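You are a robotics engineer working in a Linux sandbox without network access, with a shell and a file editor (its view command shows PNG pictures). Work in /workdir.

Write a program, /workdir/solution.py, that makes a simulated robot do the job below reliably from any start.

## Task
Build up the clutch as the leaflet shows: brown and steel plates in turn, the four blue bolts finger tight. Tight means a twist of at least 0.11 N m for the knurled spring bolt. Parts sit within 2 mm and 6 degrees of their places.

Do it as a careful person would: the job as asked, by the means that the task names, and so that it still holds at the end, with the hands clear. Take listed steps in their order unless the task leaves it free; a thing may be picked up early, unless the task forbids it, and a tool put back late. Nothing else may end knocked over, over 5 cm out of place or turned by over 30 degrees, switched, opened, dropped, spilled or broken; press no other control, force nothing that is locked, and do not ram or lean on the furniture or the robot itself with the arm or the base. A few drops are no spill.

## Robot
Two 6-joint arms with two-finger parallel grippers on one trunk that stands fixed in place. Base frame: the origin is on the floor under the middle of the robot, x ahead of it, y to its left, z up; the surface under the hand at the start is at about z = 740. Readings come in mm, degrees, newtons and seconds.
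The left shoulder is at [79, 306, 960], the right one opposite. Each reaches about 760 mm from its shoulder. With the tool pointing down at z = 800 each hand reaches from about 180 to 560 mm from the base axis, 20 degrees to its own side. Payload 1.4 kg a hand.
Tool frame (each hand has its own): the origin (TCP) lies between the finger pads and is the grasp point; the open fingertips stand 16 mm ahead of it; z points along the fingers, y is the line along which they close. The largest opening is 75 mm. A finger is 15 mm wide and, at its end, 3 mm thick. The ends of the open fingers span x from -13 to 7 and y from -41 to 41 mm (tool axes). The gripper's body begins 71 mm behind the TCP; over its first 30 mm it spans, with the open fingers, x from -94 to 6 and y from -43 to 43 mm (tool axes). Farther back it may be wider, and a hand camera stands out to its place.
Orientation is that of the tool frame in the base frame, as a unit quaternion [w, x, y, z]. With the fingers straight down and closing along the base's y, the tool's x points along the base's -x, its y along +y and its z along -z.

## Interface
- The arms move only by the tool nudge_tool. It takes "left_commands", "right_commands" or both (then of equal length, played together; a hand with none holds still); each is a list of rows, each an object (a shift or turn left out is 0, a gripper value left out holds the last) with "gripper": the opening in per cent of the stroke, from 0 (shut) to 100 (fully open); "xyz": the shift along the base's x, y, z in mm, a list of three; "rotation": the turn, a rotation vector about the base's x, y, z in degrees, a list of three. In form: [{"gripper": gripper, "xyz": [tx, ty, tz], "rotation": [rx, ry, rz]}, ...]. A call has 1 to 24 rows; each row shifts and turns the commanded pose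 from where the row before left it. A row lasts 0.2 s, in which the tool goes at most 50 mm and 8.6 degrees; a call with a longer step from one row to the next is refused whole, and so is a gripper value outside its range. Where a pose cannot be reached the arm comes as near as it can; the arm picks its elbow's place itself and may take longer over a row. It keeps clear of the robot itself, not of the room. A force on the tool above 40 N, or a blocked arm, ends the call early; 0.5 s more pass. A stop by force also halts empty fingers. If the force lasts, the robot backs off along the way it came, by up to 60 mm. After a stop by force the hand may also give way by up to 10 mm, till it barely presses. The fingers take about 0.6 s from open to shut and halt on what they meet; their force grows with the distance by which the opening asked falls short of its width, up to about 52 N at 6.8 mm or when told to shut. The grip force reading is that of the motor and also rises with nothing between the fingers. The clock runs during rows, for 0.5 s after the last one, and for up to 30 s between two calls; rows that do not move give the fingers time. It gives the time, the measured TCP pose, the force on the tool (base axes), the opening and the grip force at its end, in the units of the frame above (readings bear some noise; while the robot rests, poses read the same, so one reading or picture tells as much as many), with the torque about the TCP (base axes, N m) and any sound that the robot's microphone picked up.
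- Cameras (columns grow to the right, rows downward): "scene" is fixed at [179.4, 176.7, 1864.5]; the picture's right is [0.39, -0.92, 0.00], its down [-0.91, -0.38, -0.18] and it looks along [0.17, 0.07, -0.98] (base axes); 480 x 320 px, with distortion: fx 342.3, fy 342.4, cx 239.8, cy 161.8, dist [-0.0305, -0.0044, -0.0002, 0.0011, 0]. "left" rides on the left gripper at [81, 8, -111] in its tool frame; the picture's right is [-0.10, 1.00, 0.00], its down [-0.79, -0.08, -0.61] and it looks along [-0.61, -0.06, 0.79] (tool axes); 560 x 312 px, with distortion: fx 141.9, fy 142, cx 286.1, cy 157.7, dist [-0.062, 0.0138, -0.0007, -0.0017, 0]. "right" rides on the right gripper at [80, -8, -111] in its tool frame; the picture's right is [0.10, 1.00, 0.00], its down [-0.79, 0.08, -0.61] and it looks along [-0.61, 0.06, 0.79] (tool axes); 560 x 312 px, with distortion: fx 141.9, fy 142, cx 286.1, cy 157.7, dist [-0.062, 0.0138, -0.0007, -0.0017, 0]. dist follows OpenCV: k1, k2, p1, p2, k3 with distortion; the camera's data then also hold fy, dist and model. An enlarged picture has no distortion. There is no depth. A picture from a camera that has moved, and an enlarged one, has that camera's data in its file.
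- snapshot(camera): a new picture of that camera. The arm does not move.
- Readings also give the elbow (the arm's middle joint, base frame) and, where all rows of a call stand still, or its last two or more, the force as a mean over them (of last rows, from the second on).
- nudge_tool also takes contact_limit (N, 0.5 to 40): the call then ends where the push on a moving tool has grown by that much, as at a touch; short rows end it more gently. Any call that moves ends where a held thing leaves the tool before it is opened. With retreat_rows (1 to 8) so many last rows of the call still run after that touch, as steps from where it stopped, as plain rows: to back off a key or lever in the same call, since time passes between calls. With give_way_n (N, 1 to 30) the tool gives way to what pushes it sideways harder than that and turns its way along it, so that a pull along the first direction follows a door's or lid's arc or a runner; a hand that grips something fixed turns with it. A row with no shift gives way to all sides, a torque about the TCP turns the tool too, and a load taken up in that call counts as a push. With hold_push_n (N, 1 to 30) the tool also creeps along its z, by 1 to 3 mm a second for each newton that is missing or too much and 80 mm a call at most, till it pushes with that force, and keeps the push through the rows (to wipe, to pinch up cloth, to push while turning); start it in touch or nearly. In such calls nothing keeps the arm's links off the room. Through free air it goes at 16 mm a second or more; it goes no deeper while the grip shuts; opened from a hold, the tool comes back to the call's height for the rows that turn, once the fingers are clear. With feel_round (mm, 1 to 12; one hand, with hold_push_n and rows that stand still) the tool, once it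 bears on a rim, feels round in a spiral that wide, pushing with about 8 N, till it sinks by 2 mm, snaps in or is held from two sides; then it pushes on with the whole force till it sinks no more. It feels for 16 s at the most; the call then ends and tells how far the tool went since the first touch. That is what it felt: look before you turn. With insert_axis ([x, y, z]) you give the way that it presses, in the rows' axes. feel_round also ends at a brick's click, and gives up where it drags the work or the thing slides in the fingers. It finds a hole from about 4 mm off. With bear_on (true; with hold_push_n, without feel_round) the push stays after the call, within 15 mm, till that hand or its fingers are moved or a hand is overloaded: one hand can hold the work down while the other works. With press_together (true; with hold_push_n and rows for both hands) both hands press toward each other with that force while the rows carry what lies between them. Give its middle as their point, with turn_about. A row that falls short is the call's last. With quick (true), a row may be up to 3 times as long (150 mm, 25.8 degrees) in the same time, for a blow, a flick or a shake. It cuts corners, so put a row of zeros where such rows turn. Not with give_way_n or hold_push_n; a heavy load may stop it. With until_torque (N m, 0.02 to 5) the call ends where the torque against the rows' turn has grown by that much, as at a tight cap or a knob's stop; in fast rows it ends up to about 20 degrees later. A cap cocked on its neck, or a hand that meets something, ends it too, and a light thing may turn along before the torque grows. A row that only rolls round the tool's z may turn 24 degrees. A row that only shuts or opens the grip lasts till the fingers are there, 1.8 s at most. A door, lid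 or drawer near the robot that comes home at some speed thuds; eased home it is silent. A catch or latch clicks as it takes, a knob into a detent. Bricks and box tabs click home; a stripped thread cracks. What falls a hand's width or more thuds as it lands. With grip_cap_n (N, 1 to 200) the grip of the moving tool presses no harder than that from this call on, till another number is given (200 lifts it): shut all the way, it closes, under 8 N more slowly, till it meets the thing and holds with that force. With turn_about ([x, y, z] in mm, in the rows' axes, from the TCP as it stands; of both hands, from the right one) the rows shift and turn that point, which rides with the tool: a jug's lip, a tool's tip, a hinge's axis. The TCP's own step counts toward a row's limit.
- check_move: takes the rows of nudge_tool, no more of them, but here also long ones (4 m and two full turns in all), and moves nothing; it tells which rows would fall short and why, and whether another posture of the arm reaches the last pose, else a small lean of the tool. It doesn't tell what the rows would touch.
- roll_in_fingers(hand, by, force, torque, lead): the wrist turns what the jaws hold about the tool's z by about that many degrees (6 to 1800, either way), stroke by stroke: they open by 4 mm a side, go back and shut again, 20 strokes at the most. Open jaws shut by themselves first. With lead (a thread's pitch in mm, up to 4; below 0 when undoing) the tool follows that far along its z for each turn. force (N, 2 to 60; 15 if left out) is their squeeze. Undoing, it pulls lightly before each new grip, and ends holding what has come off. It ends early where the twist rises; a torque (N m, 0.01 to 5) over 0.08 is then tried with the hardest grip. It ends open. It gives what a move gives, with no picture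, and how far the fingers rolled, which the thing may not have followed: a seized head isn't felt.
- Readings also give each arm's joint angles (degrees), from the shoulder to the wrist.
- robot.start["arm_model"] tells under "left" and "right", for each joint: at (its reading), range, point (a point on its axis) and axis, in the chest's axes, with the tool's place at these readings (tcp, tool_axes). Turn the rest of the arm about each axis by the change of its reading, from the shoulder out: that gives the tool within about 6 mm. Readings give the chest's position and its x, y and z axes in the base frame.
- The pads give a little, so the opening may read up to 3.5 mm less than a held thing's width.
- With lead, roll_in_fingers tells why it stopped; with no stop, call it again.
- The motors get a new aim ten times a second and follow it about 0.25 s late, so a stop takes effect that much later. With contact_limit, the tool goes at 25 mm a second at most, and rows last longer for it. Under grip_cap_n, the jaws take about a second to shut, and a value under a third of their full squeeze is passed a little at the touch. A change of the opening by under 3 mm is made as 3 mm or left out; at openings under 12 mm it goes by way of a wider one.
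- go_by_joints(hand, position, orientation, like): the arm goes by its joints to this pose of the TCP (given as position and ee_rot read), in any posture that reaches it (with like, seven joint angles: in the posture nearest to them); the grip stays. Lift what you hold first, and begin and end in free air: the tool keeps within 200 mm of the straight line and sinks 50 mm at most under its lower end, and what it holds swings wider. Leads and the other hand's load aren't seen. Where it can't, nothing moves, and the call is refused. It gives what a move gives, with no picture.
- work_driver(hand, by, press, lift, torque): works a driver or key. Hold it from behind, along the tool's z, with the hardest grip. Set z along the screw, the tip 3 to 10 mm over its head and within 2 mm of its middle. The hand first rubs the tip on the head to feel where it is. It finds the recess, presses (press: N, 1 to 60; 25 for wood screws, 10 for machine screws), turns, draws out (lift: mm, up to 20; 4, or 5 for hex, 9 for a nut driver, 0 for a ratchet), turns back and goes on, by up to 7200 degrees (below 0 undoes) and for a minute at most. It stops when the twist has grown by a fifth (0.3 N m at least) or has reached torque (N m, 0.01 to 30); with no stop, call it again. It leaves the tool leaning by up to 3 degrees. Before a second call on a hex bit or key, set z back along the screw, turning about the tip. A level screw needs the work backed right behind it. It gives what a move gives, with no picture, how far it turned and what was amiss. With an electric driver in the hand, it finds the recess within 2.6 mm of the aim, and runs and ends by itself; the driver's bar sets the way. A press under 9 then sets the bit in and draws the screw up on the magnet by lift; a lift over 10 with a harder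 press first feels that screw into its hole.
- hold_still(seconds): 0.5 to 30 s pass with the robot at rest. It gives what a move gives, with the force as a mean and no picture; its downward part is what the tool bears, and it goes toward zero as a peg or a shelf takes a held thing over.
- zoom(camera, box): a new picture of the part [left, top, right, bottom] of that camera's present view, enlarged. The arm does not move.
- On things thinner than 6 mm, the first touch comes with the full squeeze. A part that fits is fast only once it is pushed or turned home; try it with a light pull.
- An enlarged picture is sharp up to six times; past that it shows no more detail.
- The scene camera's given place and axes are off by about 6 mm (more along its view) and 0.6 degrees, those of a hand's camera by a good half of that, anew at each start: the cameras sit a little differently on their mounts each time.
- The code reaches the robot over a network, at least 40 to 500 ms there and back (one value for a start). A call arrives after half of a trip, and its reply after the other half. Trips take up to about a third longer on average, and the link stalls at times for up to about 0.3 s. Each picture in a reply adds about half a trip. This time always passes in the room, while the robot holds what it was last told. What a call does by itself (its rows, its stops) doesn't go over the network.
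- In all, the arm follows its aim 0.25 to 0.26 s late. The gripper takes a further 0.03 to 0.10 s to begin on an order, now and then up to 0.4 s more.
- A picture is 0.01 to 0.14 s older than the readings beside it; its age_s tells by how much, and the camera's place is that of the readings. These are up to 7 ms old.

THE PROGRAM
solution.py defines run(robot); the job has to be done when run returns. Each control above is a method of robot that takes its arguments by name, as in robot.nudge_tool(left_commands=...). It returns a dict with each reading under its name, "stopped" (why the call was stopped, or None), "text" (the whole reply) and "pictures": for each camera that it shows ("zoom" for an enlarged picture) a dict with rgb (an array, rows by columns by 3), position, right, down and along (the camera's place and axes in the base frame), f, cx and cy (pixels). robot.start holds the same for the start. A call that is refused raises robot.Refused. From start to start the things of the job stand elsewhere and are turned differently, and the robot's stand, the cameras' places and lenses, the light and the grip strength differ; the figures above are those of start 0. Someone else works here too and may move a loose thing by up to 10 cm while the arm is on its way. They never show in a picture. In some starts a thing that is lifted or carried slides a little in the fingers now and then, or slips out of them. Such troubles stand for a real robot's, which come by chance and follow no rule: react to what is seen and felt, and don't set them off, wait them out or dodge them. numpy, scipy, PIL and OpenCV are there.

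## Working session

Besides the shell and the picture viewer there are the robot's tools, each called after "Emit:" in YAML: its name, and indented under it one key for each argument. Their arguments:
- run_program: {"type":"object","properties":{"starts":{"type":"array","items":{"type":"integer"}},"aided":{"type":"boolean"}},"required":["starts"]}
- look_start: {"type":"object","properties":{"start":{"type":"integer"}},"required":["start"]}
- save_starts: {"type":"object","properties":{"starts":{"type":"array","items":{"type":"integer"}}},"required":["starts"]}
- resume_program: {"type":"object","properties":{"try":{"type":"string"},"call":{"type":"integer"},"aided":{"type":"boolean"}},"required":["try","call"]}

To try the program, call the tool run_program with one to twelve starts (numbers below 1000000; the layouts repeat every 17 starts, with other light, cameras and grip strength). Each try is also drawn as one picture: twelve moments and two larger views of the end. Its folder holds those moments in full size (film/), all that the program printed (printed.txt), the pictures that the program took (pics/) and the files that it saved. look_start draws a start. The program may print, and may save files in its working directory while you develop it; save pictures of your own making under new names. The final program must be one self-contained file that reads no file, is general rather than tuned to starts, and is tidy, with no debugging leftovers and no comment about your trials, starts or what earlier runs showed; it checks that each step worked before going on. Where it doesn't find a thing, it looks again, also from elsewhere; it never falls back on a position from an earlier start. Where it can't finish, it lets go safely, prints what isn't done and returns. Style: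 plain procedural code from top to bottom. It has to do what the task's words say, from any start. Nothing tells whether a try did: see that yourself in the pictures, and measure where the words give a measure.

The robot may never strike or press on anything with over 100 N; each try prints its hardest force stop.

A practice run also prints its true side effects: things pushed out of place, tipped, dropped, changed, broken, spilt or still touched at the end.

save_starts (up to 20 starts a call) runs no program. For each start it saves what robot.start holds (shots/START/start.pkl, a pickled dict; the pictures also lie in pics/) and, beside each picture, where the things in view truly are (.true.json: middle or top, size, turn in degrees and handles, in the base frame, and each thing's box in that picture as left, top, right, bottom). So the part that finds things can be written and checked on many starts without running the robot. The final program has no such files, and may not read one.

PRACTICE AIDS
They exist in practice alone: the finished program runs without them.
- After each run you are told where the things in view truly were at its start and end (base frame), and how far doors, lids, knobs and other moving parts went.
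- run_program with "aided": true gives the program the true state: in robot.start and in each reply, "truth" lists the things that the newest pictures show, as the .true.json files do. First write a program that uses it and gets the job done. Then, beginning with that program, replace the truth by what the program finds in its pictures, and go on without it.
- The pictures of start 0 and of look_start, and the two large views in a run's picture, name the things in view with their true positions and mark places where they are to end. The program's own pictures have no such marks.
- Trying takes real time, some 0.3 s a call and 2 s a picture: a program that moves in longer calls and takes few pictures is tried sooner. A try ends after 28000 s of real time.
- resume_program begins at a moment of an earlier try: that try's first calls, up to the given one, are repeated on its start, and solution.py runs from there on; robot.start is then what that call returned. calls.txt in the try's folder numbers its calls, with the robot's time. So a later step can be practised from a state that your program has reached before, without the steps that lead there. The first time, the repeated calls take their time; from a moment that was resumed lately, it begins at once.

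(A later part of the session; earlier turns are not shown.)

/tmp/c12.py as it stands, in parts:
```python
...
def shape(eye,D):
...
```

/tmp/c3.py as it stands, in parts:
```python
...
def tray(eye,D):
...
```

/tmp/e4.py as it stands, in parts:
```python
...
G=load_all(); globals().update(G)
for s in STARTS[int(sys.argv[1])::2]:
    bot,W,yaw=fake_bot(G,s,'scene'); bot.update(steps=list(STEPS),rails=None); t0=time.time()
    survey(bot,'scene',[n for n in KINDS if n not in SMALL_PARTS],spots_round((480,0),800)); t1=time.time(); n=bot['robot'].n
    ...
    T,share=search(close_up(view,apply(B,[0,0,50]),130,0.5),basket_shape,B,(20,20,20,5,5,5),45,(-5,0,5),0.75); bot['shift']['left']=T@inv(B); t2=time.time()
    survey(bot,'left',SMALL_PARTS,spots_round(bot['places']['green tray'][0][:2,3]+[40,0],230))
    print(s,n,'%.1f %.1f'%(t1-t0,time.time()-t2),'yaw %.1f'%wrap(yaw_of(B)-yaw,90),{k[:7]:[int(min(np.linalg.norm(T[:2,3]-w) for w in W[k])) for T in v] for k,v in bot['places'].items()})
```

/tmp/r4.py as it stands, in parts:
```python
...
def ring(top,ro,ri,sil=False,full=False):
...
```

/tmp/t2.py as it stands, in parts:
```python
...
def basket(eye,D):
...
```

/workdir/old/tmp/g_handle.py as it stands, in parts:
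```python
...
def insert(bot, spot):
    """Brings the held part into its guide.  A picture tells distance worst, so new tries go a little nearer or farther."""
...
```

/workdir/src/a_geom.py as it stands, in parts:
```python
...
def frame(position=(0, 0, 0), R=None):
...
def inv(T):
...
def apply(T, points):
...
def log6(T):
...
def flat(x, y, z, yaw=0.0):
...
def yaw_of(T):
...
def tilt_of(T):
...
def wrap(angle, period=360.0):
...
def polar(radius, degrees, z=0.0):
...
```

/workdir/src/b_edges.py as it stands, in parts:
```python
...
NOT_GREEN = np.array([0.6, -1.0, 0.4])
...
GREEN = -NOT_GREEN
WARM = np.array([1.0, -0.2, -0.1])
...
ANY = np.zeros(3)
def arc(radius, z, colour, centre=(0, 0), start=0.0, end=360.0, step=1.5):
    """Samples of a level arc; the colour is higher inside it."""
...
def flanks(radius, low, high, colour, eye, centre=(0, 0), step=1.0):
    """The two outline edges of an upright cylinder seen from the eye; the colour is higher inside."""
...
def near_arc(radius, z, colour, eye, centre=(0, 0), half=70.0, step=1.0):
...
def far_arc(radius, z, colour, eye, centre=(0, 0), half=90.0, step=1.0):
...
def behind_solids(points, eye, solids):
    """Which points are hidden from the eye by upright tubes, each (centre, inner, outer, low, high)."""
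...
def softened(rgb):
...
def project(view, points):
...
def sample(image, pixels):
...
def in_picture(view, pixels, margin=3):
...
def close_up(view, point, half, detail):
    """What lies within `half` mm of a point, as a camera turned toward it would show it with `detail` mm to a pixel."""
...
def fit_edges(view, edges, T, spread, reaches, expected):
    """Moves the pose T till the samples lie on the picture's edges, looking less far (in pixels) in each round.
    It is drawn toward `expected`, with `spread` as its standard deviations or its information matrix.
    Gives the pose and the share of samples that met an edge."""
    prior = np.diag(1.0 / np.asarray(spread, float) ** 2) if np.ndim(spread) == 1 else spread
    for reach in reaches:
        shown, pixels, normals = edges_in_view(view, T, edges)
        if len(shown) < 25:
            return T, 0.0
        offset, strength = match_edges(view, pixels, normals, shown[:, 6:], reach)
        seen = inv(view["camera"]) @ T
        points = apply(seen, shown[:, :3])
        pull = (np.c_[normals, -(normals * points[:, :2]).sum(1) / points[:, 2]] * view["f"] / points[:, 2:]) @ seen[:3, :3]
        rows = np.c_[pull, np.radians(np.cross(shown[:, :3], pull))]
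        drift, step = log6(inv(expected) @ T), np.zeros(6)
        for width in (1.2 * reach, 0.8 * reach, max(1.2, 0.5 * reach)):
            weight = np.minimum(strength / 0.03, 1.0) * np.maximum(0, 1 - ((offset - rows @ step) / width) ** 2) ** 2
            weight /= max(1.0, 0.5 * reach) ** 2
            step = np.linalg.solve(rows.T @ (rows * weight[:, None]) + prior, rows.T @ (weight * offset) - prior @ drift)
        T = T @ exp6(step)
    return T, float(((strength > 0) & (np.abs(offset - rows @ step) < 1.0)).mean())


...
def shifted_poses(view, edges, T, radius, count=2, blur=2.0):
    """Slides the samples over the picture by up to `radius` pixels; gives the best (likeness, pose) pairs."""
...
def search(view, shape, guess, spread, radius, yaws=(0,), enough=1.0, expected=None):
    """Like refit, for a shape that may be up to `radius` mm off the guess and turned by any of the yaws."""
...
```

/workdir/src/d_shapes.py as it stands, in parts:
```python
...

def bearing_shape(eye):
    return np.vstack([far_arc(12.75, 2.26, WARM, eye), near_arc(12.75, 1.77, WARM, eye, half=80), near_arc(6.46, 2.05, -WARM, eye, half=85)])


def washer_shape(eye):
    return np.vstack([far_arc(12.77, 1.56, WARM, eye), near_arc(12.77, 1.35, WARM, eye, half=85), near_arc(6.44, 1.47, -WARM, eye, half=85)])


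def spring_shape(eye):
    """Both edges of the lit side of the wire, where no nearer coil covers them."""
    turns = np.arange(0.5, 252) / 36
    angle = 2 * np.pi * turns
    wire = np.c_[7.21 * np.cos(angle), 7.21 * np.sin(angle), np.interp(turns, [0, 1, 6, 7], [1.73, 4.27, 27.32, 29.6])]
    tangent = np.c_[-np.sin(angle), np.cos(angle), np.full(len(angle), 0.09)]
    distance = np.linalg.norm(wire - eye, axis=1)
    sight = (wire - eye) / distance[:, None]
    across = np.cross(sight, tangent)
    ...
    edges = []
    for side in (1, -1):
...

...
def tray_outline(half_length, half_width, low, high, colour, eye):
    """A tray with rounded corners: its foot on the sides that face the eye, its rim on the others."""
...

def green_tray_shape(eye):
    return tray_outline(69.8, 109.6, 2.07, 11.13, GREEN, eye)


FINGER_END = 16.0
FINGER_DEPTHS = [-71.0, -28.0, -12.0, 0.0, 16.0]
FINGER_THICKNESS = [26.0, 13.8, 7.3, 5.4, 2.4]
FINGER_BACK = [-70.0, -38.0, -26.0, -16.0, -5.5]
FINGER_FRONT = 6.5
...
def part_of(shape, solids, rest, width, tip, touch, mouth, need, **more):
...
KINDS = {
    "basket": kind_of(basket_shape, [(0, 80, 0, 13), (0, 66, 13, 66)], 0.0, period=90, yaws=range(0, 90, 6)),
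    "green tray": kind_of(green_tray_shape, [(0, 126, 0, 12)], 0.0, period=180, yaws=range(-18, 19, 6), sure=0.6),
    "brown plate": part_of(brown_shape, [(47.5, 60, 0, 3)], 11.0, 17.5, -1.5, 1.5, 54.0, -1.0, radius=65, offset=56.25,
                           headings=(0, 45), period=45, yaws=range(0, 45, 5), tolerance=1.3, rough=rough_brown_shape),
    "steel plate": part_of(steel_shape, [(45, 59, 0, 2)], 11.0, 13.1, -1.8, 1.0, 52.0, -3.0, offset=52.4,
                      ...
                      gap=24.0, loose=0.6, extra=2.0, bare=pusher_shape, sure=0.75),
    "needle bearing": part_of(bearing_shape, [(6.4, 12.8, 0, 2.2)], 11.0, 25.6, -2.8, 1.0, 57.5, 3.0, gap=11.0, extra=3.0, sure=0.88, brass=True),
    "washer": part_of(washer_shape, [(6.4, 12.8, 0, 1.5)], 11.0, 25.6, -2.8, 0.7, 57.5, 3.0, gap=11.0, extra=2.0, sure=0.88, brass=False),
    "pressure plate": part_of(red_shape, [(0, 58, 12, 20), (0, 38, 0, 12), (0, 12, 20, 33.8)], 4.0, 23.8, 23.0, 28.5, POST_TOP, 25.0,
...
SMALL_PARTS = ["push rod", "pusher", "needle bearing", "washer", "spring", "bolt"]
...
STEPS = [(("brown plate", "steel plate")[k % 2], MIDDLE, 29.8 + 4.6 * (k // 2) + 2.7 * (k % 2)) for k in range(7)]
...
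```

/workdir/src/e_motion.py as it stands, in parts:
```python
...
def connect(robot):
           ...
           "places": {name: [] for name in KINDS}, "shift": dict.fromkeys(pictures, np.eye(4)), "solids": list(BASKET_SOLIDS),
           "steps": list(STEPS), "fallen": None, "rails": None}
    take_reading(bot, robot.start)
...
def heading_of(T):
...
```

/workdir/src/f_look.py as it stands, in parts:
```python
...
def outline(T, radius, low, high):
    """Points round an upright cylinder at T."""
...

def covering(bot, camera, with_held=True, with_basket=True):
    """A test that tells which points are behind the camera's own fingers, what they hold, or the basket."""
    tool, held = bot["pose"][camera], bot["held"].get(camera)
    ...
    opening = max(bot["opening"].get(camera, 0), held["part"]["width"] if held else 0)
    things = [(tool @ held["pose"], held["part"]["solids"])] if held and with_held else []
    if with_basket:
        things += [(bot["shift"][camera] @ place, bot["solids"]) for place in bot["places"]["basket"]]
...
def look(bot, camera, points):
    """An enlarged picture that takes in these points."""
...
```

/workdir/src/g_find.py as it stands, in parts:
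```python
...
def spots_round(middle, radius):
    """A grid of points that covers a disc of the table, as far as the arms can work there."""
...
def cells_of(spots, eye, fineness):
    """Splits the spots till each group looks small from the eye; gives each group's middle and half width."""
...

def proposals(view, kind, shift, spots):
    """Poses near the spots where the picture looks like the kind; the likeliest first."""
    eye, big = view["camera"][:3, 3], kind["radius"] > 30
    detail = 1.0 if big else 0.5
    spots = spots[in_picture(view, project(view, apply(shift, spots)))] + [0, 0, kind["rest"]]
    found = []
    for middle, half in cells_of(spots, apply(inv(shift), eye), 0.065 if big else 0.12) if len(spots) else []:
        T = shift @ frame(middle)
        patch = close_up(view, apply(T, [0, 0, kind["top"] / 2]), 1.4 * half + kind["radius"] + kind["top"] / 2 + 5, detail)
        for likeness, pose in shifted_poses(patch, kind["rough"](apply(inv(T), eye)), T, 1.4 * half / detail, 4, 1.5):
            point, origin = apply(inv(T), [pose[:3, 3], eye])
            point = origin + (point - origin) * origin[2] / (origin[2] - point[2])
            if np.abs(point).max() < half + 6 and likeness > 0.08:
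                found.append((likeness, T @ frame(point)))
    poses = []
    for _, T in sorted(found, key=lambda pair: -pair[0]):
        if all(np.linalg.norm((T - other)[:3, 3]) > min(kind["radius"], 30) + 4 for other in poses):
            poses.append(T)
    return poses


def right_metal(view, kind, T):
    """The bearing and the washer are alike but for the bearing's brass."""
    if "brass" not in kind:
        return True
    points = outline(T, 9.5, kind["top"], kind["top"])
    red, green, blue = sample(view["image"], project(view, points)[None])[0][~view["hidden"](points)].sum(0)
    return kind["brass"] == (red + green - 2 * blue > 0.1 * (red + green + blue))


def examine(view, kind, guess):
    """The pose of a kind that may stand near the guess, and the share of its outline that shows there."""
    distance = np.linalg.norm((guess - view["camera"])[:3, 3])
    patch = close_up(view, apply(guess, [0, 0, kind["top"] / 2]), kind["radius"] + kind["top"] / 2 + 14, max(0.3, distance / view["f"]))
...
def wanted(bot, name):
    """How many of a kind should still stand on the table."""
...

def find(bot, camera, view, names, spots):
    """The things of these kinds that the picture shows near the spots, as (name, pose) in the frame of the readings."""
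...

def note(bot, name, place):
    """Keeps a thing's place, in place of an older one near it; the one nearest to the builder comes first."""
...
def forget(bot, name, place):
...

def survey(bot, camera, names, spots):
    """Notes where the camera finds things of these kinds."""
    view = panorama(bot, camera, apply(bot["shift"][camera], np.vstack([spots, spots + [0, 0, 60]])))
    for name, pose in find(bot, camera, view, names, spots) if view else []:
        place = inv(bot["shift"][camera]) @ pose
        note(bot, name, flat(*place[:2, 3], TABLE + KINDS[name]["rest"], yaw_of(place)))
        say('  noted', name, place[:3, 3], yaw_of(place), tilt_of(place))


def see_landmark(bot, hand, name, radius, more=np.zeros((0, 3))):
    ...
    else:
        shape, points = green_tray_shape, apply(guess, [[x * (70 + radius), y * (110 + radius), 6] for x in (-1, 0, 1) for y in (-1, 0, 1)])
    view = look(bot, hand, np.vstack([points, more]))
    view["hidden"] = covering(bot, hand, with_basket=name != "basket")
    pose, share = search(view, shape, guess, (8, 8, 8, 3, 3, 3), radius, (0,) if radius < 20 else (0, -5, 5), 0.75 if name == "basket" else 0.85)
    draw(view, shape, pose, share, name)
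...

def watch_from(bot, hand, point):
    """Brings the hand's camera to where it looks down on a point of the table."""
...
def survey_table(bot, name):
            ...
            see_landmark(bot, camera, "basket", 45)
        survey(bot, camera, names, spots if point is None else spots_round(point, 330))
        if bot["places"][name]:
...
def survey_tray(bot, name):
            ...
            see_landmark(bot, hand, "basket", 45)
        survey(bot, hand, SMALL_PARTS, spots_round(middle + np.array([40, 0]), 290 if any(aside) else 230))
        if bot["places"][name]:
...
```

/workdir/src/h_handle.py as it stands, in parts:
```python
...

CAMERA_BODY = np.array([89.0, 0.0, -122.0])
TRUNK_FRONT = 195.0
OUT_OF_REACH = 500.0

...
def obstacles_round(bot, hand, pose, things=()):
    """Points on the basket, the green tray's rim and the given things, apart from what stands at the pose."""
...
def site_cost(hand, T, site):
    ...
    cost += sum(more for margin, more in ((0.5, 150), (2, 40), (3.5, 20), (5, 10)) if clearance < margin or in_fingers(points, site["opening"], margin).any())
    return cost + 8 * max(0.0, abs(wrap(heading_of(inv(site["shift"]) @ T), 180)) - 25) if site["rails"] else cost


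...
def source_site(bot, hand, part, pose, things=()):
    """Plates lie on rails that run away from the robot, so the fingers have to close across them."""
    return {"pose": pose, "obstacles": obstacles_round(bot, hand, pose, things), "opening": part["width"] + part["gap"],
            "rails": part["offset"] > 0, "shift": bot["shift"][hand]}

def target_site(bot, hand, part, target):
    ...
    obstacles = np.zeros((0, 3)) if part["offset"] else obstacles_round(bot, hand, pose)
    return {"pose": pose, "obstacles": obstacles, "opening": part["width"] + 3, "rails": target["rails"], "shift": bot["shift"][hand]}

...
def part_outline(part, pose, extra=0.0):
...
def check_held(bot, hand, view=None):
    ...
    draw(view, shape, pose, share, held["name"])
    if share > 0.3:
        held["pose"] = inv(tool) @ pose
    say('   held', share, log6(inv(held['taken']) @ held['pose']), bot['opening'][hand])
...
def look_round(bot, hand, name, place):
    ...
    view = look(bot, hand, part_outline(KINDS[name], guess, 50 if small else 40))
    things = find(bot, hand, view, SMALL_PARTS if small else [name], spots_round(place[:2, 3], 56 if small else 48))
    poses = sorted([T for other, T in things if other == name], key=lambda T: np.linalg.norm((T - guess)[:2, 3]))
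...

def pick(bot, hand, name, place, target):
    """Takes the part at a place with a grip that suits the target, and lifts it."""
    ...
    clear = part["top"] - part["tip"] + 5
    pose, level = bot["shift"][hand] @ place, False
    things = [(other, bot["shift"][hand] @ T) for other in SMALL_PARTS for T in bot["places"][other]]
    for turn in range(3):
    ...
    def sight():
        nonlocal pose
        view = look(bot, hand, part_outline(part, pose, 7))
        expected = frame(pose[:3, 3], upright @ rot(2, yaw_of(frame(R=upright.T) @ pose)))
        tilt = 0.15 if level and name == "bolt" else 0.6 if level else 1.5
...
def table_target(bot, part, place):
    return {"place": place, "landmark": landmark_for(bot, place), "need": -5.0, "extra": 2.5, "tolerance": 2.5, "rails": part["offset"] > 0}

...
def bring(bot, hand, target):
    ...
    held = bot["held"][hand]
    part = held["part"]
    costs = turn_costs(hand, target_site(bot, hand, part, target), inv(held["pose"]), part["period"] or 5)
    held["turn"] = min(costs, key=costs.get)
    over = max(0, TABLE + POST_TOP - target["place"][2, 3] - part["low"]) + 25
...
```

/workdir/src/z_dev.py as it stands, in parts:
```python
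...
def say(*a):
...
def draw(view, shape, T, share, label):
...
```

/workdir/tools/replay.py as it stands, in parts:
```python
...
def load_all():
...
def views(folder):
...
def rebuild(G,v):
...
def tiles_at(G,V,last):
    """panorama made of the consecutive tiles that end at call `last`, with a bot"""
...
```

View /tmp/a.png

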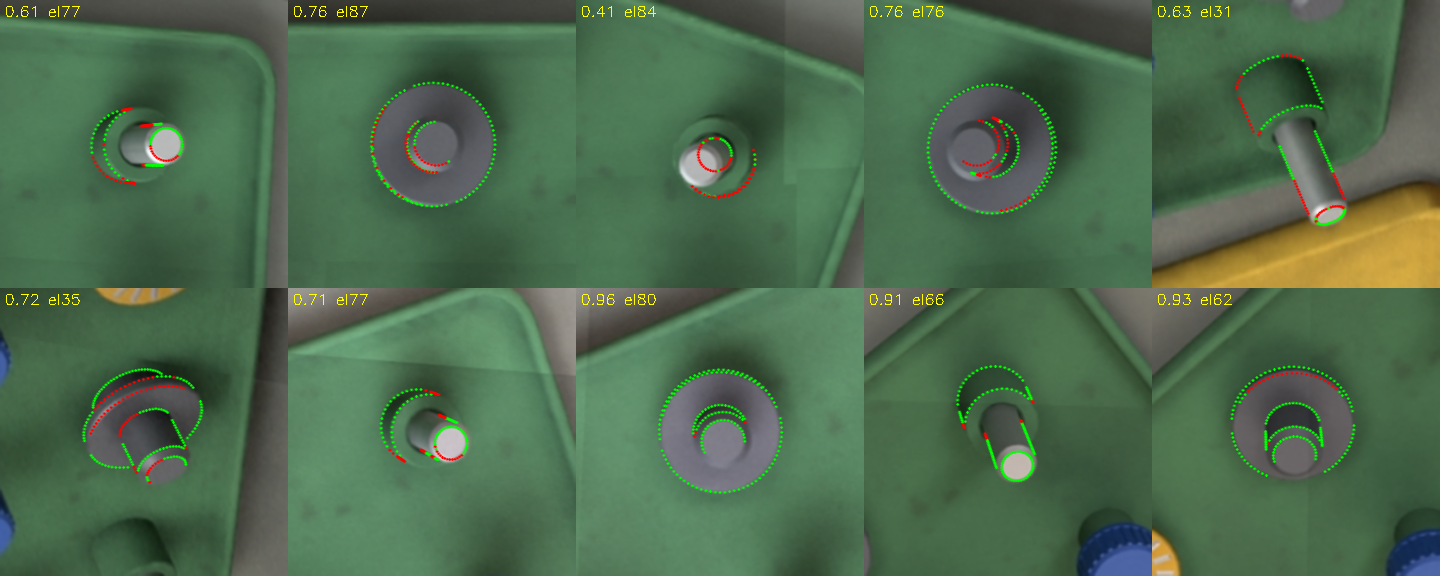

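```bash
cd /workdir; cat > /tmp/r9.py <<'E'
import sys; sys.path.insert(0,'/workdir/tools')
from fake import *
G=load_all(); globals().update(G)
def stat(view,kind,T):
    eye=apply(inv(T),view['camera'][:3,3])
    pts=apply(T,np.vstack([arc(r,kind['top'],ANY,step=3) for r in(7,9.5,12)]+[near_arc(13,kind['top']/2,ANY,eye,step=1)])[:,:3])
    c=sample(view['image'],project(view,pts)[None])[0][~view['hidden'](pts)]; y=(c[:,0]-c[:,2])/(c[:,0]+c[:,2]+20)
    return np.percentile(y,[50,70,85]).round(2).tolist()
R={'needle bearing':[],'washer':[]}
for o in pickle.load(open('/tmp/ds.pkl','rb')):
    if o['name'] in R:
        bot,view,p=rebuild(G,o['pre']); R[o['name']].append(stat(view,KINDS[o['name']],o['pre']['pose']@o['true']))
G['right_metal']=lambda *a:True
for d,c in(('026_start0',212),('026_start0',272),('026_start6',212),('026_start6',270),('026_start16',332)):
    V=views('runs/'+d); bot,view=tiles_at(G,V,c); h=[v for v in V if v['call']==c][0]['hand']; tray=bot['shift'][h]@bot['places']['green tray'][0]
    for n,xy in(('needle bearing',(-44,-26)),('washer',(-44,-78))):
        T,s=examine(view,KINDS[n],tray@flat(*xy,11)); R[n].append((stat({**view,'image':softened(view['image'])},KINDS[n],T),round(s,2)))
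for d in ('026_start16',):
    V=views('runs/'+d)
    for i,v in enumerate(V):
        for n,h in(('needle bearing',45.7),('washer',47.9)):
            if any(l.startswith('SEAT '+n) for l in v['log']):
                bot,view,p=rebuild(G,v); R[n].append(('seat',stat(view,KINDS[n],V[i+1]['shift']@v['places']['basket'][0]@flat(0,0,h))))
for n in R: print(n,R[n])
E
python3 /tmp/r9.py
```

```text
needle bearing [[0.22, 0.44, 0.58], [0.42, 0.51, 0.57], [0.4, 0.5, 0.51], [0.06, 0.27, 0.42], [0.04, 0.09, 0.2], [0.45, 0.52, 0.57], [0.3, 0.46, 0.56], ([0.43, 0.49, 0.53], 1.0), ([0.34, 0.43, 0.47], 1.0), ([0.37, 0.4, 0.42], 1.0), ([0.13, 0.19, 0.33], 1.0), ([0.39, 0.47, 0.5], 1.0), ('seat', [0.39, 0.49, 0.57])]
washer [[0.06, 0.06, 0.06], [-0.01, -0.01, -0.01], [0.0, 0.01, 0.02], [0.01, 0.01, 0.01], [0.01, 0.01, 0.01], [-0.03, -0.03, -0.02], [0.06, 0.06, 0.06], ([-0.01, -0.0, -0.0], 1.0), ([0.02, 0.02, 0.02], 1.0), ([0.01, 0.01, 0.01], 1.0), ([0.02, 0.02, 0.02], 1.0), ([0.04, 0.05, 0.05], 1.0), ('seat', [0.07, 0.07, 0.07])]
```

```bash
cd /workdir; python3 - <<'E'
def sub(p,a,b,n=1):
    s=open('src/'+p).read(); assert s.count(a)>=1,(p,a); open('src/'+p,'w').write(s.replace(a,b) if n==0 else s.replace(a,b,n))
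def between(p,a,b,new):
    s=open('src/'+p).read(); i=s.index(a); j=s.index(b,i) if b else len(s); open('src/'+p,'w').write(s[:i]+new+s[j:])
open('/tmp/ed.py','w').write('''
def sub(p,a,b,n=1):
    s=open('/workdir/src/'+p).read(); assert s.count(a)>=1,(p,a); open('/workdir/src/'+p,'w').write(s.replace(a,b) if n==0 else s.replace(a,b,n))
def between(p,a,b,new):
    s=open('/workdir/src/'+p).read(); i=s.index(a); j=s.index(b,i) if b else len(s); open('/workdir/src/'+p,'w').write(s[:i]+new+s[j:])
''')
between('d_shapes.py','def bearing_shape','def spring_shape','''def ring_shape(eye, thickness, radii, on_tray):
    """The flat face of a small ring.  Its chamfers look like part of the face only from high above."""
    steepness = np.clip((np.degrees(np.arctan2(eye[2], np.hypot(*eye[:2]))) - 20) / 20, 0, 1)
    edges = [arc(np.interp(steepness, (0, 1), radii), thickness, WARM, step=1), near_arc(6.7 - 0.25 * steepness, thickness, -WARM, eye, half=90)]
    return np.vstack(edges + [flanks(13, 0.3, thickness - 0.3, NOT_GREEN, eye, step=0.12)] * on_tray)


def bearing_shape(eye, on_tray=False):
    return ring_shape(eye, 2.0, (12.68, 12.75), on_tray)


def lying_bearing_shape(eye):
    return bearing_shape(eye, True)


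def washer_shape(eye, on_tray=False):
    return ring_shape(eye, 1.5, (12.55, 12.85), on_tray)


def lying_washer_shape(eye):
    return washer_shape(eye, True)


''')
sub('d_shapes.py','11.13, GREEN, eye)','11.13, 0.35 * GREEN, eye)')
sub('d_shapes.py','''part_of(bearing_shape, [(6.4, 12.8, 0, 2.2)], 11.0, 25.6, -2.8, 1.0, 57.5, 3.0, gap=11.0, extra=3.0, sure=0.88, brass=True),''',
 '''part_of(lying_bearing_shape, [(6.4, 12.8, 0, 2.2)], 11.0, 25.6, -2.8, 1.0, 57.5, 3.0,
                              gap=11.0, extra=3.0, sure=0.8, brass=True, bare=bearing_shape, loose=0.7),''')
sub('d_shapes.py','''part_of(washer_shape, [(6.4, 12.8, 0, 1.5)], 11.0, 25.6, -2.8, 0.7, 57.5, 3.0, gap=11.0, extra=2.0, sure=0.88, brass=False),''',
 '''part_of(lying_washer_shape, [(6.4, 12.8, 0, 1.5)], 11.0, 25.6, -2.8, 0.7, 57.5, 3.0,
                      gap=11.0, extra=2.0, sure=0.8, brass=False, bare=washer_shape, loose=0.7),''')
E
cat > /tmp/r4b.py <<'E'
exec(open('/tmp/r4.py').read().split("def ring(")[0])
print('  ',' '.join('%s%4d'%(o['name'][0],o['elev']) for o in D))
for k in range(3):
    r=[];q=[]
    for o in D:
        view,T,h=o['views'][k]; P,share=search(view,KINDS[o['name']]['bare' if k else 'shape'],T,(10,10,10,5,5,1),4,enough=0.9)
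        r.append('%5.1f'%((P-T)[:3,3]@polar(1,h))); q.append('%5.2f'%share)
    print('  ',' '.join(r)); print('  ',' '.join(q))
E
python3 /tmp/r4b.py
```

```text
   n   9 n  13 n  14 n  20 n  43 n  49 n  49 w  10 w  14 w  14 w  17 w  42 w  46 w  47
    -0.6   0.0  -0.7  -0.6  -0.9  -1.0  -0.9   1.7  -0.4   1.1  -0.2  -2.4  -2.6  -0.3
    0.97  0.94  0.98  0.99  0.85  0.85  0.85  0.99  0.99  1.00  0.98  0.72  0.78  0.82
     0.7   0.9  -0.2   0.4   0.3   0.1  -0.8   1.7   0.8   1.9  -0.3  -1.5  -4.9  -2.8
    0.98  0.94  0.98  0.90  0.81  0.67  0.64  1.00  0.83  0.96  0.96  0.63  0.67  0.54
    -0.8   1.3   0.1   0.6   0.0  -0.3  -0.3   2.8   0.9   3.1  -0.3   0.3   0.9   2.1
    0.89  0.91  0.87  0.97  0.99  1.00  1.00  0.92  0.95  0.87  0.89  0.97  0.83  0.77
```

```bash
cd /workdir; cat > /tmp/r4c.py <<'E'
exec(open('/tmp/r4.py').read().split("def ring(")[0])
print('  ',' '.join('%s%4d'%(o['name'][0],o['elev']) for o in D))
def mk(th,lying,var):
    def f(eye):
        steep=eye[2]>0.55*np.hypot(*eye[:2])
        if not steep:
            return np.vstack([arc(12.62,th,WARM,step=1),near_arc(6.7,th,-WARM,eye,half=90)]+[flanks(13,.3,th-.3,NOT_GREEN,eye,step=.12)]*lying)
        if lying and var: return np.vstack([far_arc(12.8,th,NOT_GREEN,eye),near_arc(12.8,0.3,NOT_GREEN,eye,half=85),near_arc(6.4,th,-NOT_GREEN,eye,half=85)])
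        return np.vstack([far_arc(12.77,th+.1,WARM,eye),near_arc(12.77,th-.2,WARM,eye,half=85),near_arc(6.45,th,-WARM,eye,half=85)])
    return f
for k,var in((0,0),(0,1),(1,0),(2,0)):
    r=[];q=[]
    for o in D:
        view,T,h=o['views'][k]; P,share=search(view,mk(1.5 if o['name']=='washer' else 2.0,k==0,var),T,(10,10,10,2,2,1),4,enough=0.9)
        r.append('%5.1f'%((P-T)[:3,3]@polar(1,h))); q.append('%5.2f'%share)
    print(k,var); print('  ',' '.join(r)); print('  ',' '.join(q))
E
python3 /tmp/r4c.py
```

```text
   n   9 n  13 n  14 n  20 n  43 n  49 n  49 w  10 w  14 w  14 w  17 w  42 w  46 w  47
0 0
    -0.7  -0.1  -1.0  -0.9  -0.4  -0.6  -0.6   1.9  -0.0   1.4   0.1  -2.5  -2.4  -0.2
    0.97  0.90  0.98  0.98  0.88  0.88  0.91  0.99  0.99  1.00  0.98  0.77  0.76  0.76
0 1
    -0.7  -0.1  -1.0  -0.9  -1.9  -1.5  -1.7   1.9  -0.0   1.4   0.1  -3.0  -3.2  -1.1
    0.97  0.90  0.98  0.98  0.85  0.84  0.86  0.99  0.99  1.00  0.98  0.87  0.86  0.92
1 0
    -0.0   0.3  -0.8  -0.3   0.2   0.3  -0.1   2.1   1.3   2.7   0.4  -1.5  -4.1  -3.2
    0.98  0.94  0.98  0.91  0.82  0.64  0.72  1.00  0.82  0.95  0.95  0.62  0.64  0.54
2 0
    -0.3   0.6  -0.6  -0.1   0.3  -0.1   0.0   2.7   1.7   3.8   0.5   0.1   0.9   1.9
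    0.89  0.91  0.87  0.97  1.00  1.00  1.00  0.91  0.97  0.87  0.90  0.96  0.83  0.77
```

```bash
cd /workdir; python3 - <<'E'
import glob,collections,numpy as np
S=collections.defaultdict(list)
for f in glob.glob('runs/02[2346]_start*/log.txt'):
    name=None
    for l in open(f):
        w=l.split(']',1)[1].split() if ']' in l else []
        if not w: continue
        for n in('brown','steel','push rod','pusher','bearing','washer','pressure','spring','bolt'):
            if w[0] in('found','plan','bring','pick','PICK') and n in l: name=n
        if w[0]=='held': S['held',name].append(float(w[1]))
        if w[0]=='part': S['part',name].append(float(w[1]))
for k in sorted(S,key=str): print(k,len(S[k]),np.percentile(S[k],[0,5,25,50]).round(2))
E
```

```text
Traceback (most recent call last):
  File "<stdin>", line 10, in <module>
ValueError: could not convert string to float: 'None'
```

```bash
cd /workdir; cat > tools/shares.py <<'E'
import glob,collections,sys,numpy as np
S=collections.defaultdict(list)
for f in sum([glob.glob('/workdir/runs/%s_start*/log.txt'%a) for a in sys.argv[1:]],[]):
    name=None
    for l in open(f):
        w=l.split(']',1)[1].split() if ']' in l else []
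        if len(w)<2: continue
        for n in('brown','steel','push rod','pusher','bearing','washer','pressure','spring','bolt'):
            if w[0] in('found','plan','bring') and n in l: name=n
        if w[0] in('held','part','basket') and w[1][0].isdigit(): S[w[0],name].append(float(w[1]))
for k in sorted(S,key=str): print(k,len(S[k]),np.percentile(S[k],[0,5,25,50]).round(2))
E
python3 tools/shares.py 022 023 024 026
```

```text
('basket', 'bearing') 98 [0.39 0.71 0.8  0.82]
('basket', 'bolt') 110 [0.21 0.73 0.81 0.86]
('basket', 'brown') 211 [0.26 0.68 0.8  0.86]
('basket', 'pressure') 35 [0.55 0.6  0.68 0.76]
('basket', 'push rod') 92 [0.64 0.79 0.86 0.89]
('basket', 'pusher') 52 [0.38 0.6  0.81 0.87]
('basket', 'spring') 46 [0.35 0.74 0.85 0.94]
('basket', 'steel') 210 [0.2  0.65 0.83 0.85]
('basket', 'washer') 126 [0.19 0.71 0.76 0.8 ]
('held', 'bearing') 49 [0.78 0.84 0.9  0.93]
('held', 'bolt') 39 [0.44 0.69 0.79 0.83]
('held', 'brown') 117 [0.42 0.52 0.7  0.92]
('held', 'pressure') 18 [0.18 0.2  0.86 0.92]
('held', 'push rod') 54 [0.67 0.72 0.82 0.87]
('held', 'pusher') 24 [0.65 0.65 0.7  0.75]
('held', 'spring') 18 [0.46 0.52 0.57 0.68]
('held', 'steel') 142 [0.23 0.85 0.89 0.93]
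('held', 'washer') 66 [0.57 0.66 0.86 0.94]
('part', 'bearing') 26 [0.8  0.8  0.86 0.88]
('part', 'bolt') 21 [0.   0.5  0.78 0.83]
('part', 'brown') 97 [0.49 0.59 0.78 0.94]
('part', 'pressure') 14 [0.92 0.93 0.95 0.96]
('part', 'push rod') 20 [0.6  0.63 0.73 0.9 ]
('part', 'pusher') 21 [0.73 0.74 0.78 0.88]
('part', 'spring') 34 [0.31 0.34 0.48 0.51]
('part', 'steel') 65 [0.97 0.97 0.98 1.  ]
('part', 'washer') 32 [0.74 0.76 0.79 0.82]
```

```bash
cd /workdir; python3 - <<'E'
exec(open('/tmp/ed.py').read())
between('d_shapes.py','def ring_shape','def bearing_shape','''def ring_shape(eye, top, on_tray):
    """A small flat ring.  From low down only its face stands out, without the chamfers."""
    if eye[2] < 0.55 * np.hypot(*eye[:2]):
        face = [arc(12.62, top, WARM, step=1), near_arc(6.7, top, -WARM, eye, half=90)]
        return np.vstack(face + [flanks(13, 0.3, top - 0.3, NOT_GREEN, eye, step=0.12)] * on_tray)
    if on_tray:
        return np.vstack([far_arc(12.97, top - 0.2, NOT_GREEN, eye), near_arc(12.97, 0.3, NOT_GREEN, eye, half=85),
                          near_arc(6.35, top - 0.2, -NOT_GREEN, eye, half=85)])
    return np.vstack([far_arc(12.77, top + 0.1, WARM, eye), near_arc(12.77, top - 0.2, WARM, eye, half=85), near_arc(6.45, top, -WARM, eye, half=85)])


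''')
sub('d_shapes.py','ring_shape(eye, 2.0, (12.68, 12.75), on_tray)','ring_shape(eye, 2.0, on_tray)')
sub('d_shapes.py','ring_shape(eye, 1.5, (12.55, 12.85), on_tray)','ring_shape(eye, 1.5, on_tray)')
sub('b_edges.py','(np.abs(offset - rows @ step) < 1.0)).mean())','(np.abs(offset - rows @ step) < np.maximum(1.0, 0.22 * view["f"] / points[:, 2]))).mean())')
sub('f_look.py','def covering(bot, camera, with_held=True, with_basket=True):','def covering(bot, camera, with_held=True, with_basket=True, others=()):')
sub('f_look.py','what they hold, or the basket."""','what they hold, the basket or other things."""')
sub('f_look.py','''    things = [(tool @ held["pose"], held["part"]["solids"])] if held and with_held else []
''','''    things = [(T, KINDS[name]["solids"]) for name, T in others]
    if held and with_held:
        things.append((tool @ held["pose"], held["part"]["solids"]))
''')
between('g_find.py','def proposals','def examine','''def proposals(view, kind, shift, spots):
    """Poses near the spots where the picture looks like the kind; the likeliest first."""
    eye, big = view["camera"][:3, 3], kind["radius"] > 30
    detail = 1.0 if big else 0.5
    spots = spots[in_picture(view, project(view, apply(shift, spots)))] + [0, 0, kind["rest"]]
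    found = []
    for middle, half in cells_of(spots, apply(inv(shift), eye), 0.065 if big else 0.12) if len(spots) else []:
        patch = close_up(view, apply(shift, middle + [0, 0, kind["top"] / 2]), 1.4 * half + kind["radius"] + kind["top"] / 2 + 12, detail)
        for higher in (-14, 0, 14) if big and np.linalg.norm(eye - middle) < 350 else (0,):
            T = shift @ frame(middle + [0, 0, higher])
            for likeness, pose in shifted_poses(patch, kind["rough"](apply(inv(T), eye)), T, 1.4 * half / detail, 4, 1.5):
                point, origin = apply(inv(T), [pose[:3, 3], eye])
                point = origin + (point - origin) * origin[2] / (origin[2] - point[2])
                if np.abs(point).max() < half + 6 and likeness > 0.08:
                    found.append((likeness, T @ frame(point)))
    poses = []
    for _, T in sorted(found, key=lambda pair: -pair[0]):
        if all(np.linalg.norm((T - other)[:3, 3]) > min(kind["radius"], 22) + 4 for other in poses):
            poses.append(T)
    return poses


def right_metal(view, kind, T):
    """The bearing and the washer are alike but for the bearing's brass, which glare may hide on its face."""
    if "brass" not in kind:
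        return True
    wall = near_arc(13, kind["top"] / 2, ANY, apply(inv(T), view["camera"][:3, 3]))
    points = apply(T, np.vstack([arc(radius, kind["top"], ANY, step=3) for radius in (7, 9.5, 12)] + [wall])[:, :3])
    red, _, blue = sample(view["image"], project(view, points)[None])[0].T
    return kind["brass"] == (np.percentile((red - blue) / (red + blue + 20) * ~view["hidden"](points), 85) > 0.13)


''')
between('g_find.py','def find(','def note','''def find(bot, camera, view, names, spots, sought=None):
    """The things of these kinds that the picture shows near the spots, as (name, pose) in the frame of the readings.
    Of the sought kind a doubtful one is given if there is no sure one, unless a closer look has ruled it out."""
    shift, fits = bot["shift"][camera], []
    for name in names:
        for guess in proposals(view, KINDS[name], shift, spots)[:wanted(bot, name) + 4] if wanted(bot, name) else []:
            built_in = any(np.linalg.norm((shift @ place - guess)[:2, 3]) < 60 for place in bot["places"]["basket"])
            if name == "basket" or not built_in:
                pose, share = examine(view, KINDS[name], guess)
                fits.append((share - KINDS[name]["sure"], name, pose))
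    things = []
    for margin, name, pose in sorted(fits, key=lambda fit: -fit[0]):
        count = sum(other == name for other, _ in things)
        alone = all(np.linalg.norm((pose - T)[:2, 3]) > 14 or "green tray" in (name, other) for other, T in things)
        ruled_out = any(np.linalg.norm((shift @ T - pose)[:2, 3]) < 14 for other, T in bot["mistaken"] if other == name)
        if alone and count < wanted(bot, name) and (margin > 0 or (name == sought and margin > -0.2 and not count and not ruled_out)):
            things.append((name, pose))
    say('  find', camera, {n[:8]: (sum(t[0] == n for t in things), sorted([round(m + KINDS[n]['sure'], 2) for m, o, _ in fits if o == n])[::-1][:wanted(bot, n) + 1]) for n in names if wanted(bot, n)})
    return things


''')
sub('g_find.py','def survey(bot, camera, names, spots):','def survey(bot, camera, names, spots, sought):')
sub('g_find.py','find(bot, camera, view, names, spots) if view','find(bot, camera, view, names, spots, sought) if view')
sub('g_find.py',"        say('  noted', name, place[:3, 3], yaw_of(place), tilt_of(place))\n","")
sub('g_find.py','else spots_round(point, 330))','else spots_round(point, 330), name if name != "basket" else None)')
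sub('g_find.py','290 if any(aside) else 230))','290 if any(aside) else 230), name)')
between('g_find.py','    pose, share = search(view, shape, guess, (8, 8, 8, 3, 3, 3)','def watch_from','''    pose, share = search(view, shape, guess, (8, 8, 8, 3, 3, 3), radius, (0,) if radius < 20 else (0, -5, 5), 0.75 if name == "basket" else 0.95)
    shown = in_picture(view, project(view, apply(pose, shape(apply(inv(pose), view["camera"][:3, 3]))[:, :3]))).mean()
    draw(view, shape, pose, share, name)
    say('   ' + name, share, (log6(inv(guess) @ pose).round(2).tolist(), round(shown, 2)) if radius > 12 or share < 0.6 else '')
    if share < 0.55 or shown < 0.6:
        return None
    bot["shift"][hand] = bot["last shift"][hand, name] = pose @ inv(place)
    return {**view, "hidden": covering(bot, hand)}


''')
sub('e_motion.py','''"steps": list(STEPS), "fallen": None, "rails": None}''','''"last shift": {}, "mistaken": [], "steps": list(STEPS), "fallen": None, "rails": None}''')
sub('h_handle.py','''    return cost + 8 * max(0.0, abs(wrap(heading_of(inv(site["shift"]) @ T), 180)) - 25) if site["rails"] else cost
''','''    for pose, solids in site["screens"]:
        cost += 120 * behind_solids(apply(inv(pose), site["marks"]), apply(inv(pose) @ T, CAMERA_LENS), solids).mean()
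    return cost + 8 * max(0.0, abs(wrap(heading_of(inv(site["shift"]) @ T), 180)) - 25) if site["rails"] else cost
''')
sub('h_handle.py','CAMERA_BODY = np.array([89.0, 0.0, -122.0])\n','CAMERA_BODY = np.array([89.0, 0.0, -122.0])\nCAMERA_LENS = np.array([81.0, 0.0, -111.0])\n')
sub('h_handle.py','''    return {"pose": pose, "obstacles": obstacles_round(bot, hand, pose, things), "opening": part["width"] + part["gap"],
            "rails": part["offset"] > 0, "shift": bot["shift"][hand]}''','''    screens = [(T, KINDS[name]["solids"]) for name, T in things if 8 < np.linalg.norm((T - pose)[:2, 3]) < 130 and name in SMALL_PARTS]
    return {"pose": pose, "obstacles": obstacles_round(bot, hand, pose, things), "opening": part["width"] + part["gap"],
            "rails": part["offset"] > 0, "shift": bot["shift"][hand], "screens": screens, "marks": part_outline(part, pose, 2)}''')
sub('h_handle.py','"rails": target["rails"], "shift": bot["shift"][hand]}','"rails": target["rails"], "shift": bot["shift"][hand], "screens": []}')
sub('h_handle.py','if share > 0.3:\n','if share > held["part"]["sure"] - 0.32:\n')
between('h_handle.py','    things = find(bot, hand, view, SMALL_PARTS if small','def pick','''    things = find(bot, hand, view, SMALL_PARTS if small else [name], spots_round(place[:2, 3], 56 if small else 48), name)
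    poses = sorted([T for other, T in things if other == name], key=lambda T: np.linalg.norm((T - guess)[:2, 3]))
    if not poses:
        forget(bot, name, place)
        bot["mistaken"].append((name, place))
        raise RuntimeError(f"the {name} is not where it was seen")
    say('found', name, log6(inv(guess) @ poses[0]), len(things), level)
    farther = [(other, bot["shift"][hand] @ T) for other in SMALL_PARTS for T in bot["places"][other]]
    things += [(other, T) for other, T in farther if all(np.linalg.norm((T - seen)[:2, 3]) > 14 for _, seen in things + [(name, guess)])]
    return poses[0], [(other, T) for other, T in things if T is not poses[0]], level


''')
sub('h_handle.py','''    pose, level = bot["shift"][hand] @ place, False
''','''    if name in SMALL_PARTS:
        bot["shift"][hand] = bot["last shift"].get((hand, "green tray"), bot["shift"][hand])
    pose, level = bot["shift"][hand] @ place, False
''')
sub('h_handle.py','''        view = look(bot, hand, part_outline(part, pose, 7))
''','''        view = {**look(bot, hand, part_outline(part, pose, 7)), "hidden": covering(bot, hand, others=things)}
''')
sub('h_handle.py','''    part = held["part"]
    costs = turn_costs''','''    part = held["part"]
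    bot["shift"][hand] = bot["last shift"].get((hand, target["landmark"]), bot["shift"][hand])
    costs = turn_costs''')
sub('h_handle.py','"need": -5.0, "extra": 2.5, "tolerance": 2.5,','"need": -5.0, "extra": 3.5, "tolerance": 3.5,')
E
python3 /tmp/r4b.py; sed -i "s/survey(bot,\(.*\),800))/survey(bot,\1,800),None)/; s/+\[40,0\],230))/+[40,0],230),'push rod')/; s/rails=None)/rails=None,mistaken=[])/" /tmp/e4.py; python3 /tmp/e4.py 0 & python3 /tmp/e4.py 1; wait
```

```text
   n   9 n  13 n  14 n  20 n  43 n  49 n  49 w  10 w  14 w  14 w  17 w  42 w  46 w  47
    -0.7  -0.1  -0.9  -0.9  -0.7  -0.5  -0.7   1.9  -0.0   1.4   0.2  -1.9  -2.4  -0.1
    0.97  0.94  1.00  0.99  0.90  0.88  0.90  0.99  0.99  1.00  0.99  0.94  0.98  0.98
     0.0   0.3  -0.8  -0.3   0.2   0.3  -0.5   2.1   1.4   2.6   0.4  -1.3  -4.8  -2.9
    0.98  0.94  0.99  0.94  0.89  0.76  0.76  1.00  0.89  0.96  0.97  0.67  0.71  0.58
     0.6   0.6  -0.6  -0.1   0.3  -0.1  -0.0   3.5   1.7   3.9   0.5   0.3   0.9   1.9
    0.89  0.91  0.87  0.97  1.00  1.00  1.00  0.91  0.97  0.87  0.89  0.97  0.82  0.77
3 30 18.4 8.5 yaw -0.3 {'basket': [2], 'green t': [3], 'brown p': [2, 1, 2, 2], 'steel p': [3, 4, 4], 'push ro': [2], 'pusher': [1], 'needle ': [], 'washer': [2], 'pressur': [4], 'spring': [1, 1, 2, 18], 'bolt': [2, 2, 2, 2]}Traceback (most recent call last):
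  File "/tmp/e4.py", line 11, in <module>
    survey(bot,'left',SMALL_PARTS,spots_round(bot['places']['green tray'][0][:2,3]+[40,0],230),'push rod')
                                              ~~~~~~~~~~~~~~~~~~~~~~~~~~~^^^
IndexError: list index out of range
Traceback (most recent call last):
  File "/tmp/e4.py", line 11, in <module>
    survey(bot,'left',SMALL_PARTS,spots_round(bot['places']['green tray'][0][:2,3]+[40,0],230),'push rod')
                                              ~~~~~~~~~~~~~~~~~~~~~~~~~~~^^^
IndexError: list index out of range
```

```bash
cd /workdir; python3 - <<'E'
exec(open('/tmp/ed.py').read())
sub('d_shapes.py','''def green_tray_shape(eye):
    return tray_outline(69.8, 109.6, 2.07, 11.13, 0.35 * GREEN, eye)
''','''def green_tray_shape(eye):
    return tray_outline(69.8, 109.6, 2.07, 11.13, GREEN, eye)


def near_tray_shape(eye):
    """Faint colour weights keep the shading inside the tray from counting as its outline."""
    return tray_outline(69.8, 109.6, 2.07, 11.13, 0.35 * GREEN, eye)
''')
sub('g_find.py','shape, points = green_tray_shape, apply','shape, points = near_tray_shape, apply')
E
cat >> /tmp/e4.py <<'E'
E
sed -i "s/^G=load_all(); globals().update(G)/G=load_all(); globals().update(G); G['say']=lambda *a:print('   ',a[2]) if a[1]=='left' else 0/" /tmp/e4.py;  python3 /tmp/e4.py 0 > /tmp/o0 & python3 /tmp/e4.py 1 >/tmp/o1; wait; cat /tmp/o0 /tmp/o1 | sed "s/'//g; s/, /,/g"
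```

```text
    {push rod: (0,[0.0,0.0]),pusher: (0,[0.38,0.36]),needle b: (0,[0.0,0.0]),washer: (0,[0.45,0.4]),spring: (4,[0.83,0.82,0.77,0.74,0.26]),bolt: (4,[0.99,0.97,0.96,0.91,0.46])}
0 26 18.8 7.3 yaw 0.1 {basket: [11],green t: [10],brown p: [9,10,10,10],steel p: [9,9,9],push ro: [],pusher: [],needle : [],washer: [],pressur: [9],spring: [10,10,9,9],bolt: [10,10,11,9]}
    {push rod: (1,[0.85,0.6]),pusher: (1,[0.98,0.61]),needle b: (1,[0.99,0.0]),washer: (1,[1.0,0.82]),spring: (4,[0.91,0.91,0.88,0.81,0.25]),bolt: (4,[1.0,1.0,0.99,0.96,0.45])}
4 31 18.4 8.0 yaw -0.1 {basket: [5],green t: [4],brown p: [5,4,4,4],steel p: [6,6,5],push ro: [6],pusher: [5],needle : [5],washer: [4],pressur: [6],spring: [8,7,7,8],bolt: [5,5,6,6]}
    {push rod: (1,[0.79,0.43]),pusher: (1,[0.89,0.47]),needle b: (0,[0.0,0.0]),washer: (1,[1.0,0.82]),spring: (4,[0.91,0.9,0.85,0.81,0.28]),bolt: (4,[1.0,1.0,0.99,0.95,0.47])}
8 34 18.7 9.4 yaw -0.6 {basket: [8],green t: [9],brown p: [8,8,7,7],steel p: [10,9,11],push ro: [11],pusher: [9],needle : [],washer: [10],pressur: [10],spring: [10,10,10,9],bolt: [10,11,11,10]}
    {push rod: (1,[0.76,0.51]),pusher: (1,[0.95,0.57]),needle b: (1,[0.83,0.0]),washer: (1,[1.0,0.81]),spring: (4,[0.91,0.85,0.84,0.79,0.22]),bolt: (4,[1.0,0.95,0.93,0.9,0.51])}
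10 23 12.7 8.7 yaw -0.3 {basket: [17],green t: [17],brown p: [16,14,16,16],steel p: [18,19,19],push ro: [17],pusher: [16],needle : [16],washer: [17],pressur: [22],spring: [18,17,17,17],bolt: [17,17,17,17]}
    {push rod: (1,[0.78,0.45]),pusher: (1,[0.9,0.55]),needle b: (1,[1.0,0.0]),washer: (1,[1.0,0.81]),spring: (4,[0.89,0.88,0.88,0.83,0.63]),bolt: (4,[0.87,0.8,0.78,0.77,0.47])}
13 33 19.2 8.8 yaw -0.1 {basket: [13],green t: [12],brown p: [12,11,12,12],steel p: [12,12,12],push ro: [11],pusher: [12],needle : [12],washer: [12],pressur: [13],spring: [12,12,11,11],bolt: [12,12,12,12]}
    {push rod: (1,[0.81,0.51]),pusher: (1,[0.96,0.5]),needle b: (1,[1.0,0.0]),washer: (1,[1.0,0.81]),spring: (3,[0.92,0.88,0.88,0.3,0.27]),bolt: (4,[1.0,0.95,0.88,0.82,0.51])}
16 28 19.5 8.8 yaw -0.2 {basket: [9],green t: [9],brown p: [8,8,8,8],steel p: [9,9,9],push ro: [7],pusher: [8],needle : [9],washer: [9],pressur: [10],spring: [7,6,8],bolt: [8,8,8,9]}
    {push rod: (1,[0.9,0.51]),pusher: (1,[0.98,0.57]),needle b: (0,[0.0,0.0]),washer: (1,[1.0,0.83]),spring: (4,[0.92,0.89,0.86,0.84,0.22]),bolt: (4,[1.0,1.0,1.0,1.0,0.46])}
3 30 18.2 9.0 yaw -0.3 {basket: [2],green t: [3],brown p: [2,1,2,2],steel p: [3,4,4],push ro: [2],pusher: [1],needle : [],washer: [2],pressur: [4],spring: [1,1,2,18],bolt: [2,2,2,2]}
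    {push rod: (1,[0.85,0.41]),pusher: (1,[0.95,0.55]),needle b: (0,[0.0,0.0]),washer: (1,[1.0,0.82]),spring: (4,[0.89,0.87,0.83,0.81,0.26]),bolt: (4,[1.0,1.0,0.99,0.97,0.48])}
7 22 23.2 8.9 yaw -0.1 {basket: [11],green t: [12],brown p: [9,9,10,10],steel p: [11,12,11],push ro: [11],pusher: [10],needle : [],washer: [9],pressur: [14],spring: [11,10,10,10],bolt: [11,10,10,10]}
    {push rod: (1,[0.85,0.5]),pusher: (1,[0.94,0.5]),needle b: (0,[0.0,0.0]),washer: (1,[1.0,0.81]),spring: (4,[0.9,0.88,0.87,0.85,0.22]),bolt: (4,[1.0,1.0,1.0,1.0,0.46])}
9 27 17.8 6.9 yaw 0.3 {basket: [5],green t: [7],brown p: [4,4,5,3],steel p: [6,7,6],push ro: [2],pusher: [5],needle : [],washer: [6],pressur: [7],spring: [3,4,20,2],bolt: [4,4,5,5]}
    {push rod: (1,[0.88,0.63]),pusher: (1,[0.98,0.6]),needle b: (0,[0.0,0.0]),washer: (1,[1.0,0.82]),spring: (4,[0.91,0.88,0.81,0.81,0.21]),bolt: (4,[1.0,1.0,0.99,0.98,0.51])}
12 23 19.8 7.6 yaw -0.8 {basket: [13],green t: [11],brown p: [11,10,11,9],steel p: [17,17,17],push ro: [13],pusher: [12],needle : [],washer: [13],pressur: [17],spring: [14,14,13,15],bolt: [12,13,14,13]}
    {push rod: (0,[0.49,0.47]),pusher: (1,[0.91,0.55]),needle b: (0,[0.79,0.0]),washer: (1,[1.0,0.83]),spring: (4,[0.91,0.86,0.81,0.8,0.21]),bolt: (4,[0.99,0.98,0.93,0.92,0.5])}
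14 32 18.2 8.5 yaw -0.6 {basket: [7],green t: [6],brown p: [5,4,4,3],steel p: [8,9,10],push ro: [],pusher: [7],needle : [],washer: [8],pressur: [10],spring: [9,9,8,84],bolt: [7,8,8,9]}
```

```bash
cd /workdir; python3 - <<'E'
exec(open('/tmp/ed.py').read())
between('d_shapes.py','def bearing_shape','def spring_shape','''def bearing_shape(eye):
    return ring_shape(eye, 2.0, False)


def washer_shape(eye):
    return ring_shape(eye, 1.5, False)


def lying_washer_shape(eye):
    return ring_shape(eye, 1.5, True)


''')
sub('d_shapes.py','part_of(lying_bearing_shape,','part_of(bearing_shape,')
sub('d_shapes.py','brass=True, bare=bearing_shape, ','brass=True, ')
sub('d_shapes.py','bare=washer_shape, ','bare=washer_shape, rough=washer_shape, ')
E
sed -i "s/^for s in STARTS\[/for s in (3,7,8,9,12,14)[/" /tmp/e4.py; python3 /tmp/e4.py 0 > /tmp/o0 & python3 /tmp/e4.py 1 >/tmp/o1; wait; cat /tmp/o0 /tmp/o1 | sed "s/'//g; s/, /,/g" | grep -v yaw
```

```text
    {push rod: (1,[0.9,0.51]),pusher: (1,[0.98,0.57]),needle b: (1,[1.0,0.0]),washer: (1,[1.0,0.83]),spring: (4,[0.92,0.89,0.86,0.84,0.22]),bolt: (4,[1.0,1.0,1.0,1.0,0.46])}
    {push rod: (1,[0.79,0.43]),pusher: (1,[0.89,0.47]),needle b: (1,[1.0,0.0]),washer: (1,[1.0,0.82]),spring: (4,[0.91,0.9,0.85,0.81,0.28]),bolt: (4,[1.0,1.0,0.99,0.95,0.47])}
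    {push rod: (1,[0.88,0.63]),pusher: (1,[0.98,0.6]),needle b: (1,[1.0,0.0]),washer: (1,[1.0,0.83]),spring: (4,[0.91,0.88,0.81,0.81,0.21]),bolt: (4,[1.0,1.0,0.99,0.98,0.51])}
    {push rod: (1,[0.85,0.41]),pusher: (1,[0.95,0.55]),needle b: (1,[1.0,0.0]),washer: (1,[1.0,0.82]),spring: (4,[0.89,0.87,0.83,0.81,0.26]),bolt: (4,[1.0,1.0,0.99,0.97,0.48])}
    {push rod: (1,[0.85,0.5]),pusher: (1,[0.94,0.5]),needle b: (1,[1.0,0.0]),washer: (1,[1.0,0.81]),spring: (4,[0.9,0.88,0.87,0.85,0.22]),bolt: (4,[1.0,1.0,1.0,1.0,0.46])}
    {push rod: (0,[0.49,0.47]),pusher: (1,[0.91,0.55]),needle b: (1,[1.0,0.0]),washer: (1,[1.0,0.83]),spring: (4,[0.91,0.86,0.81,0.8,0.21]),bolt: (4,[0.99,0.98,0.93,0.92,0.5])}
```

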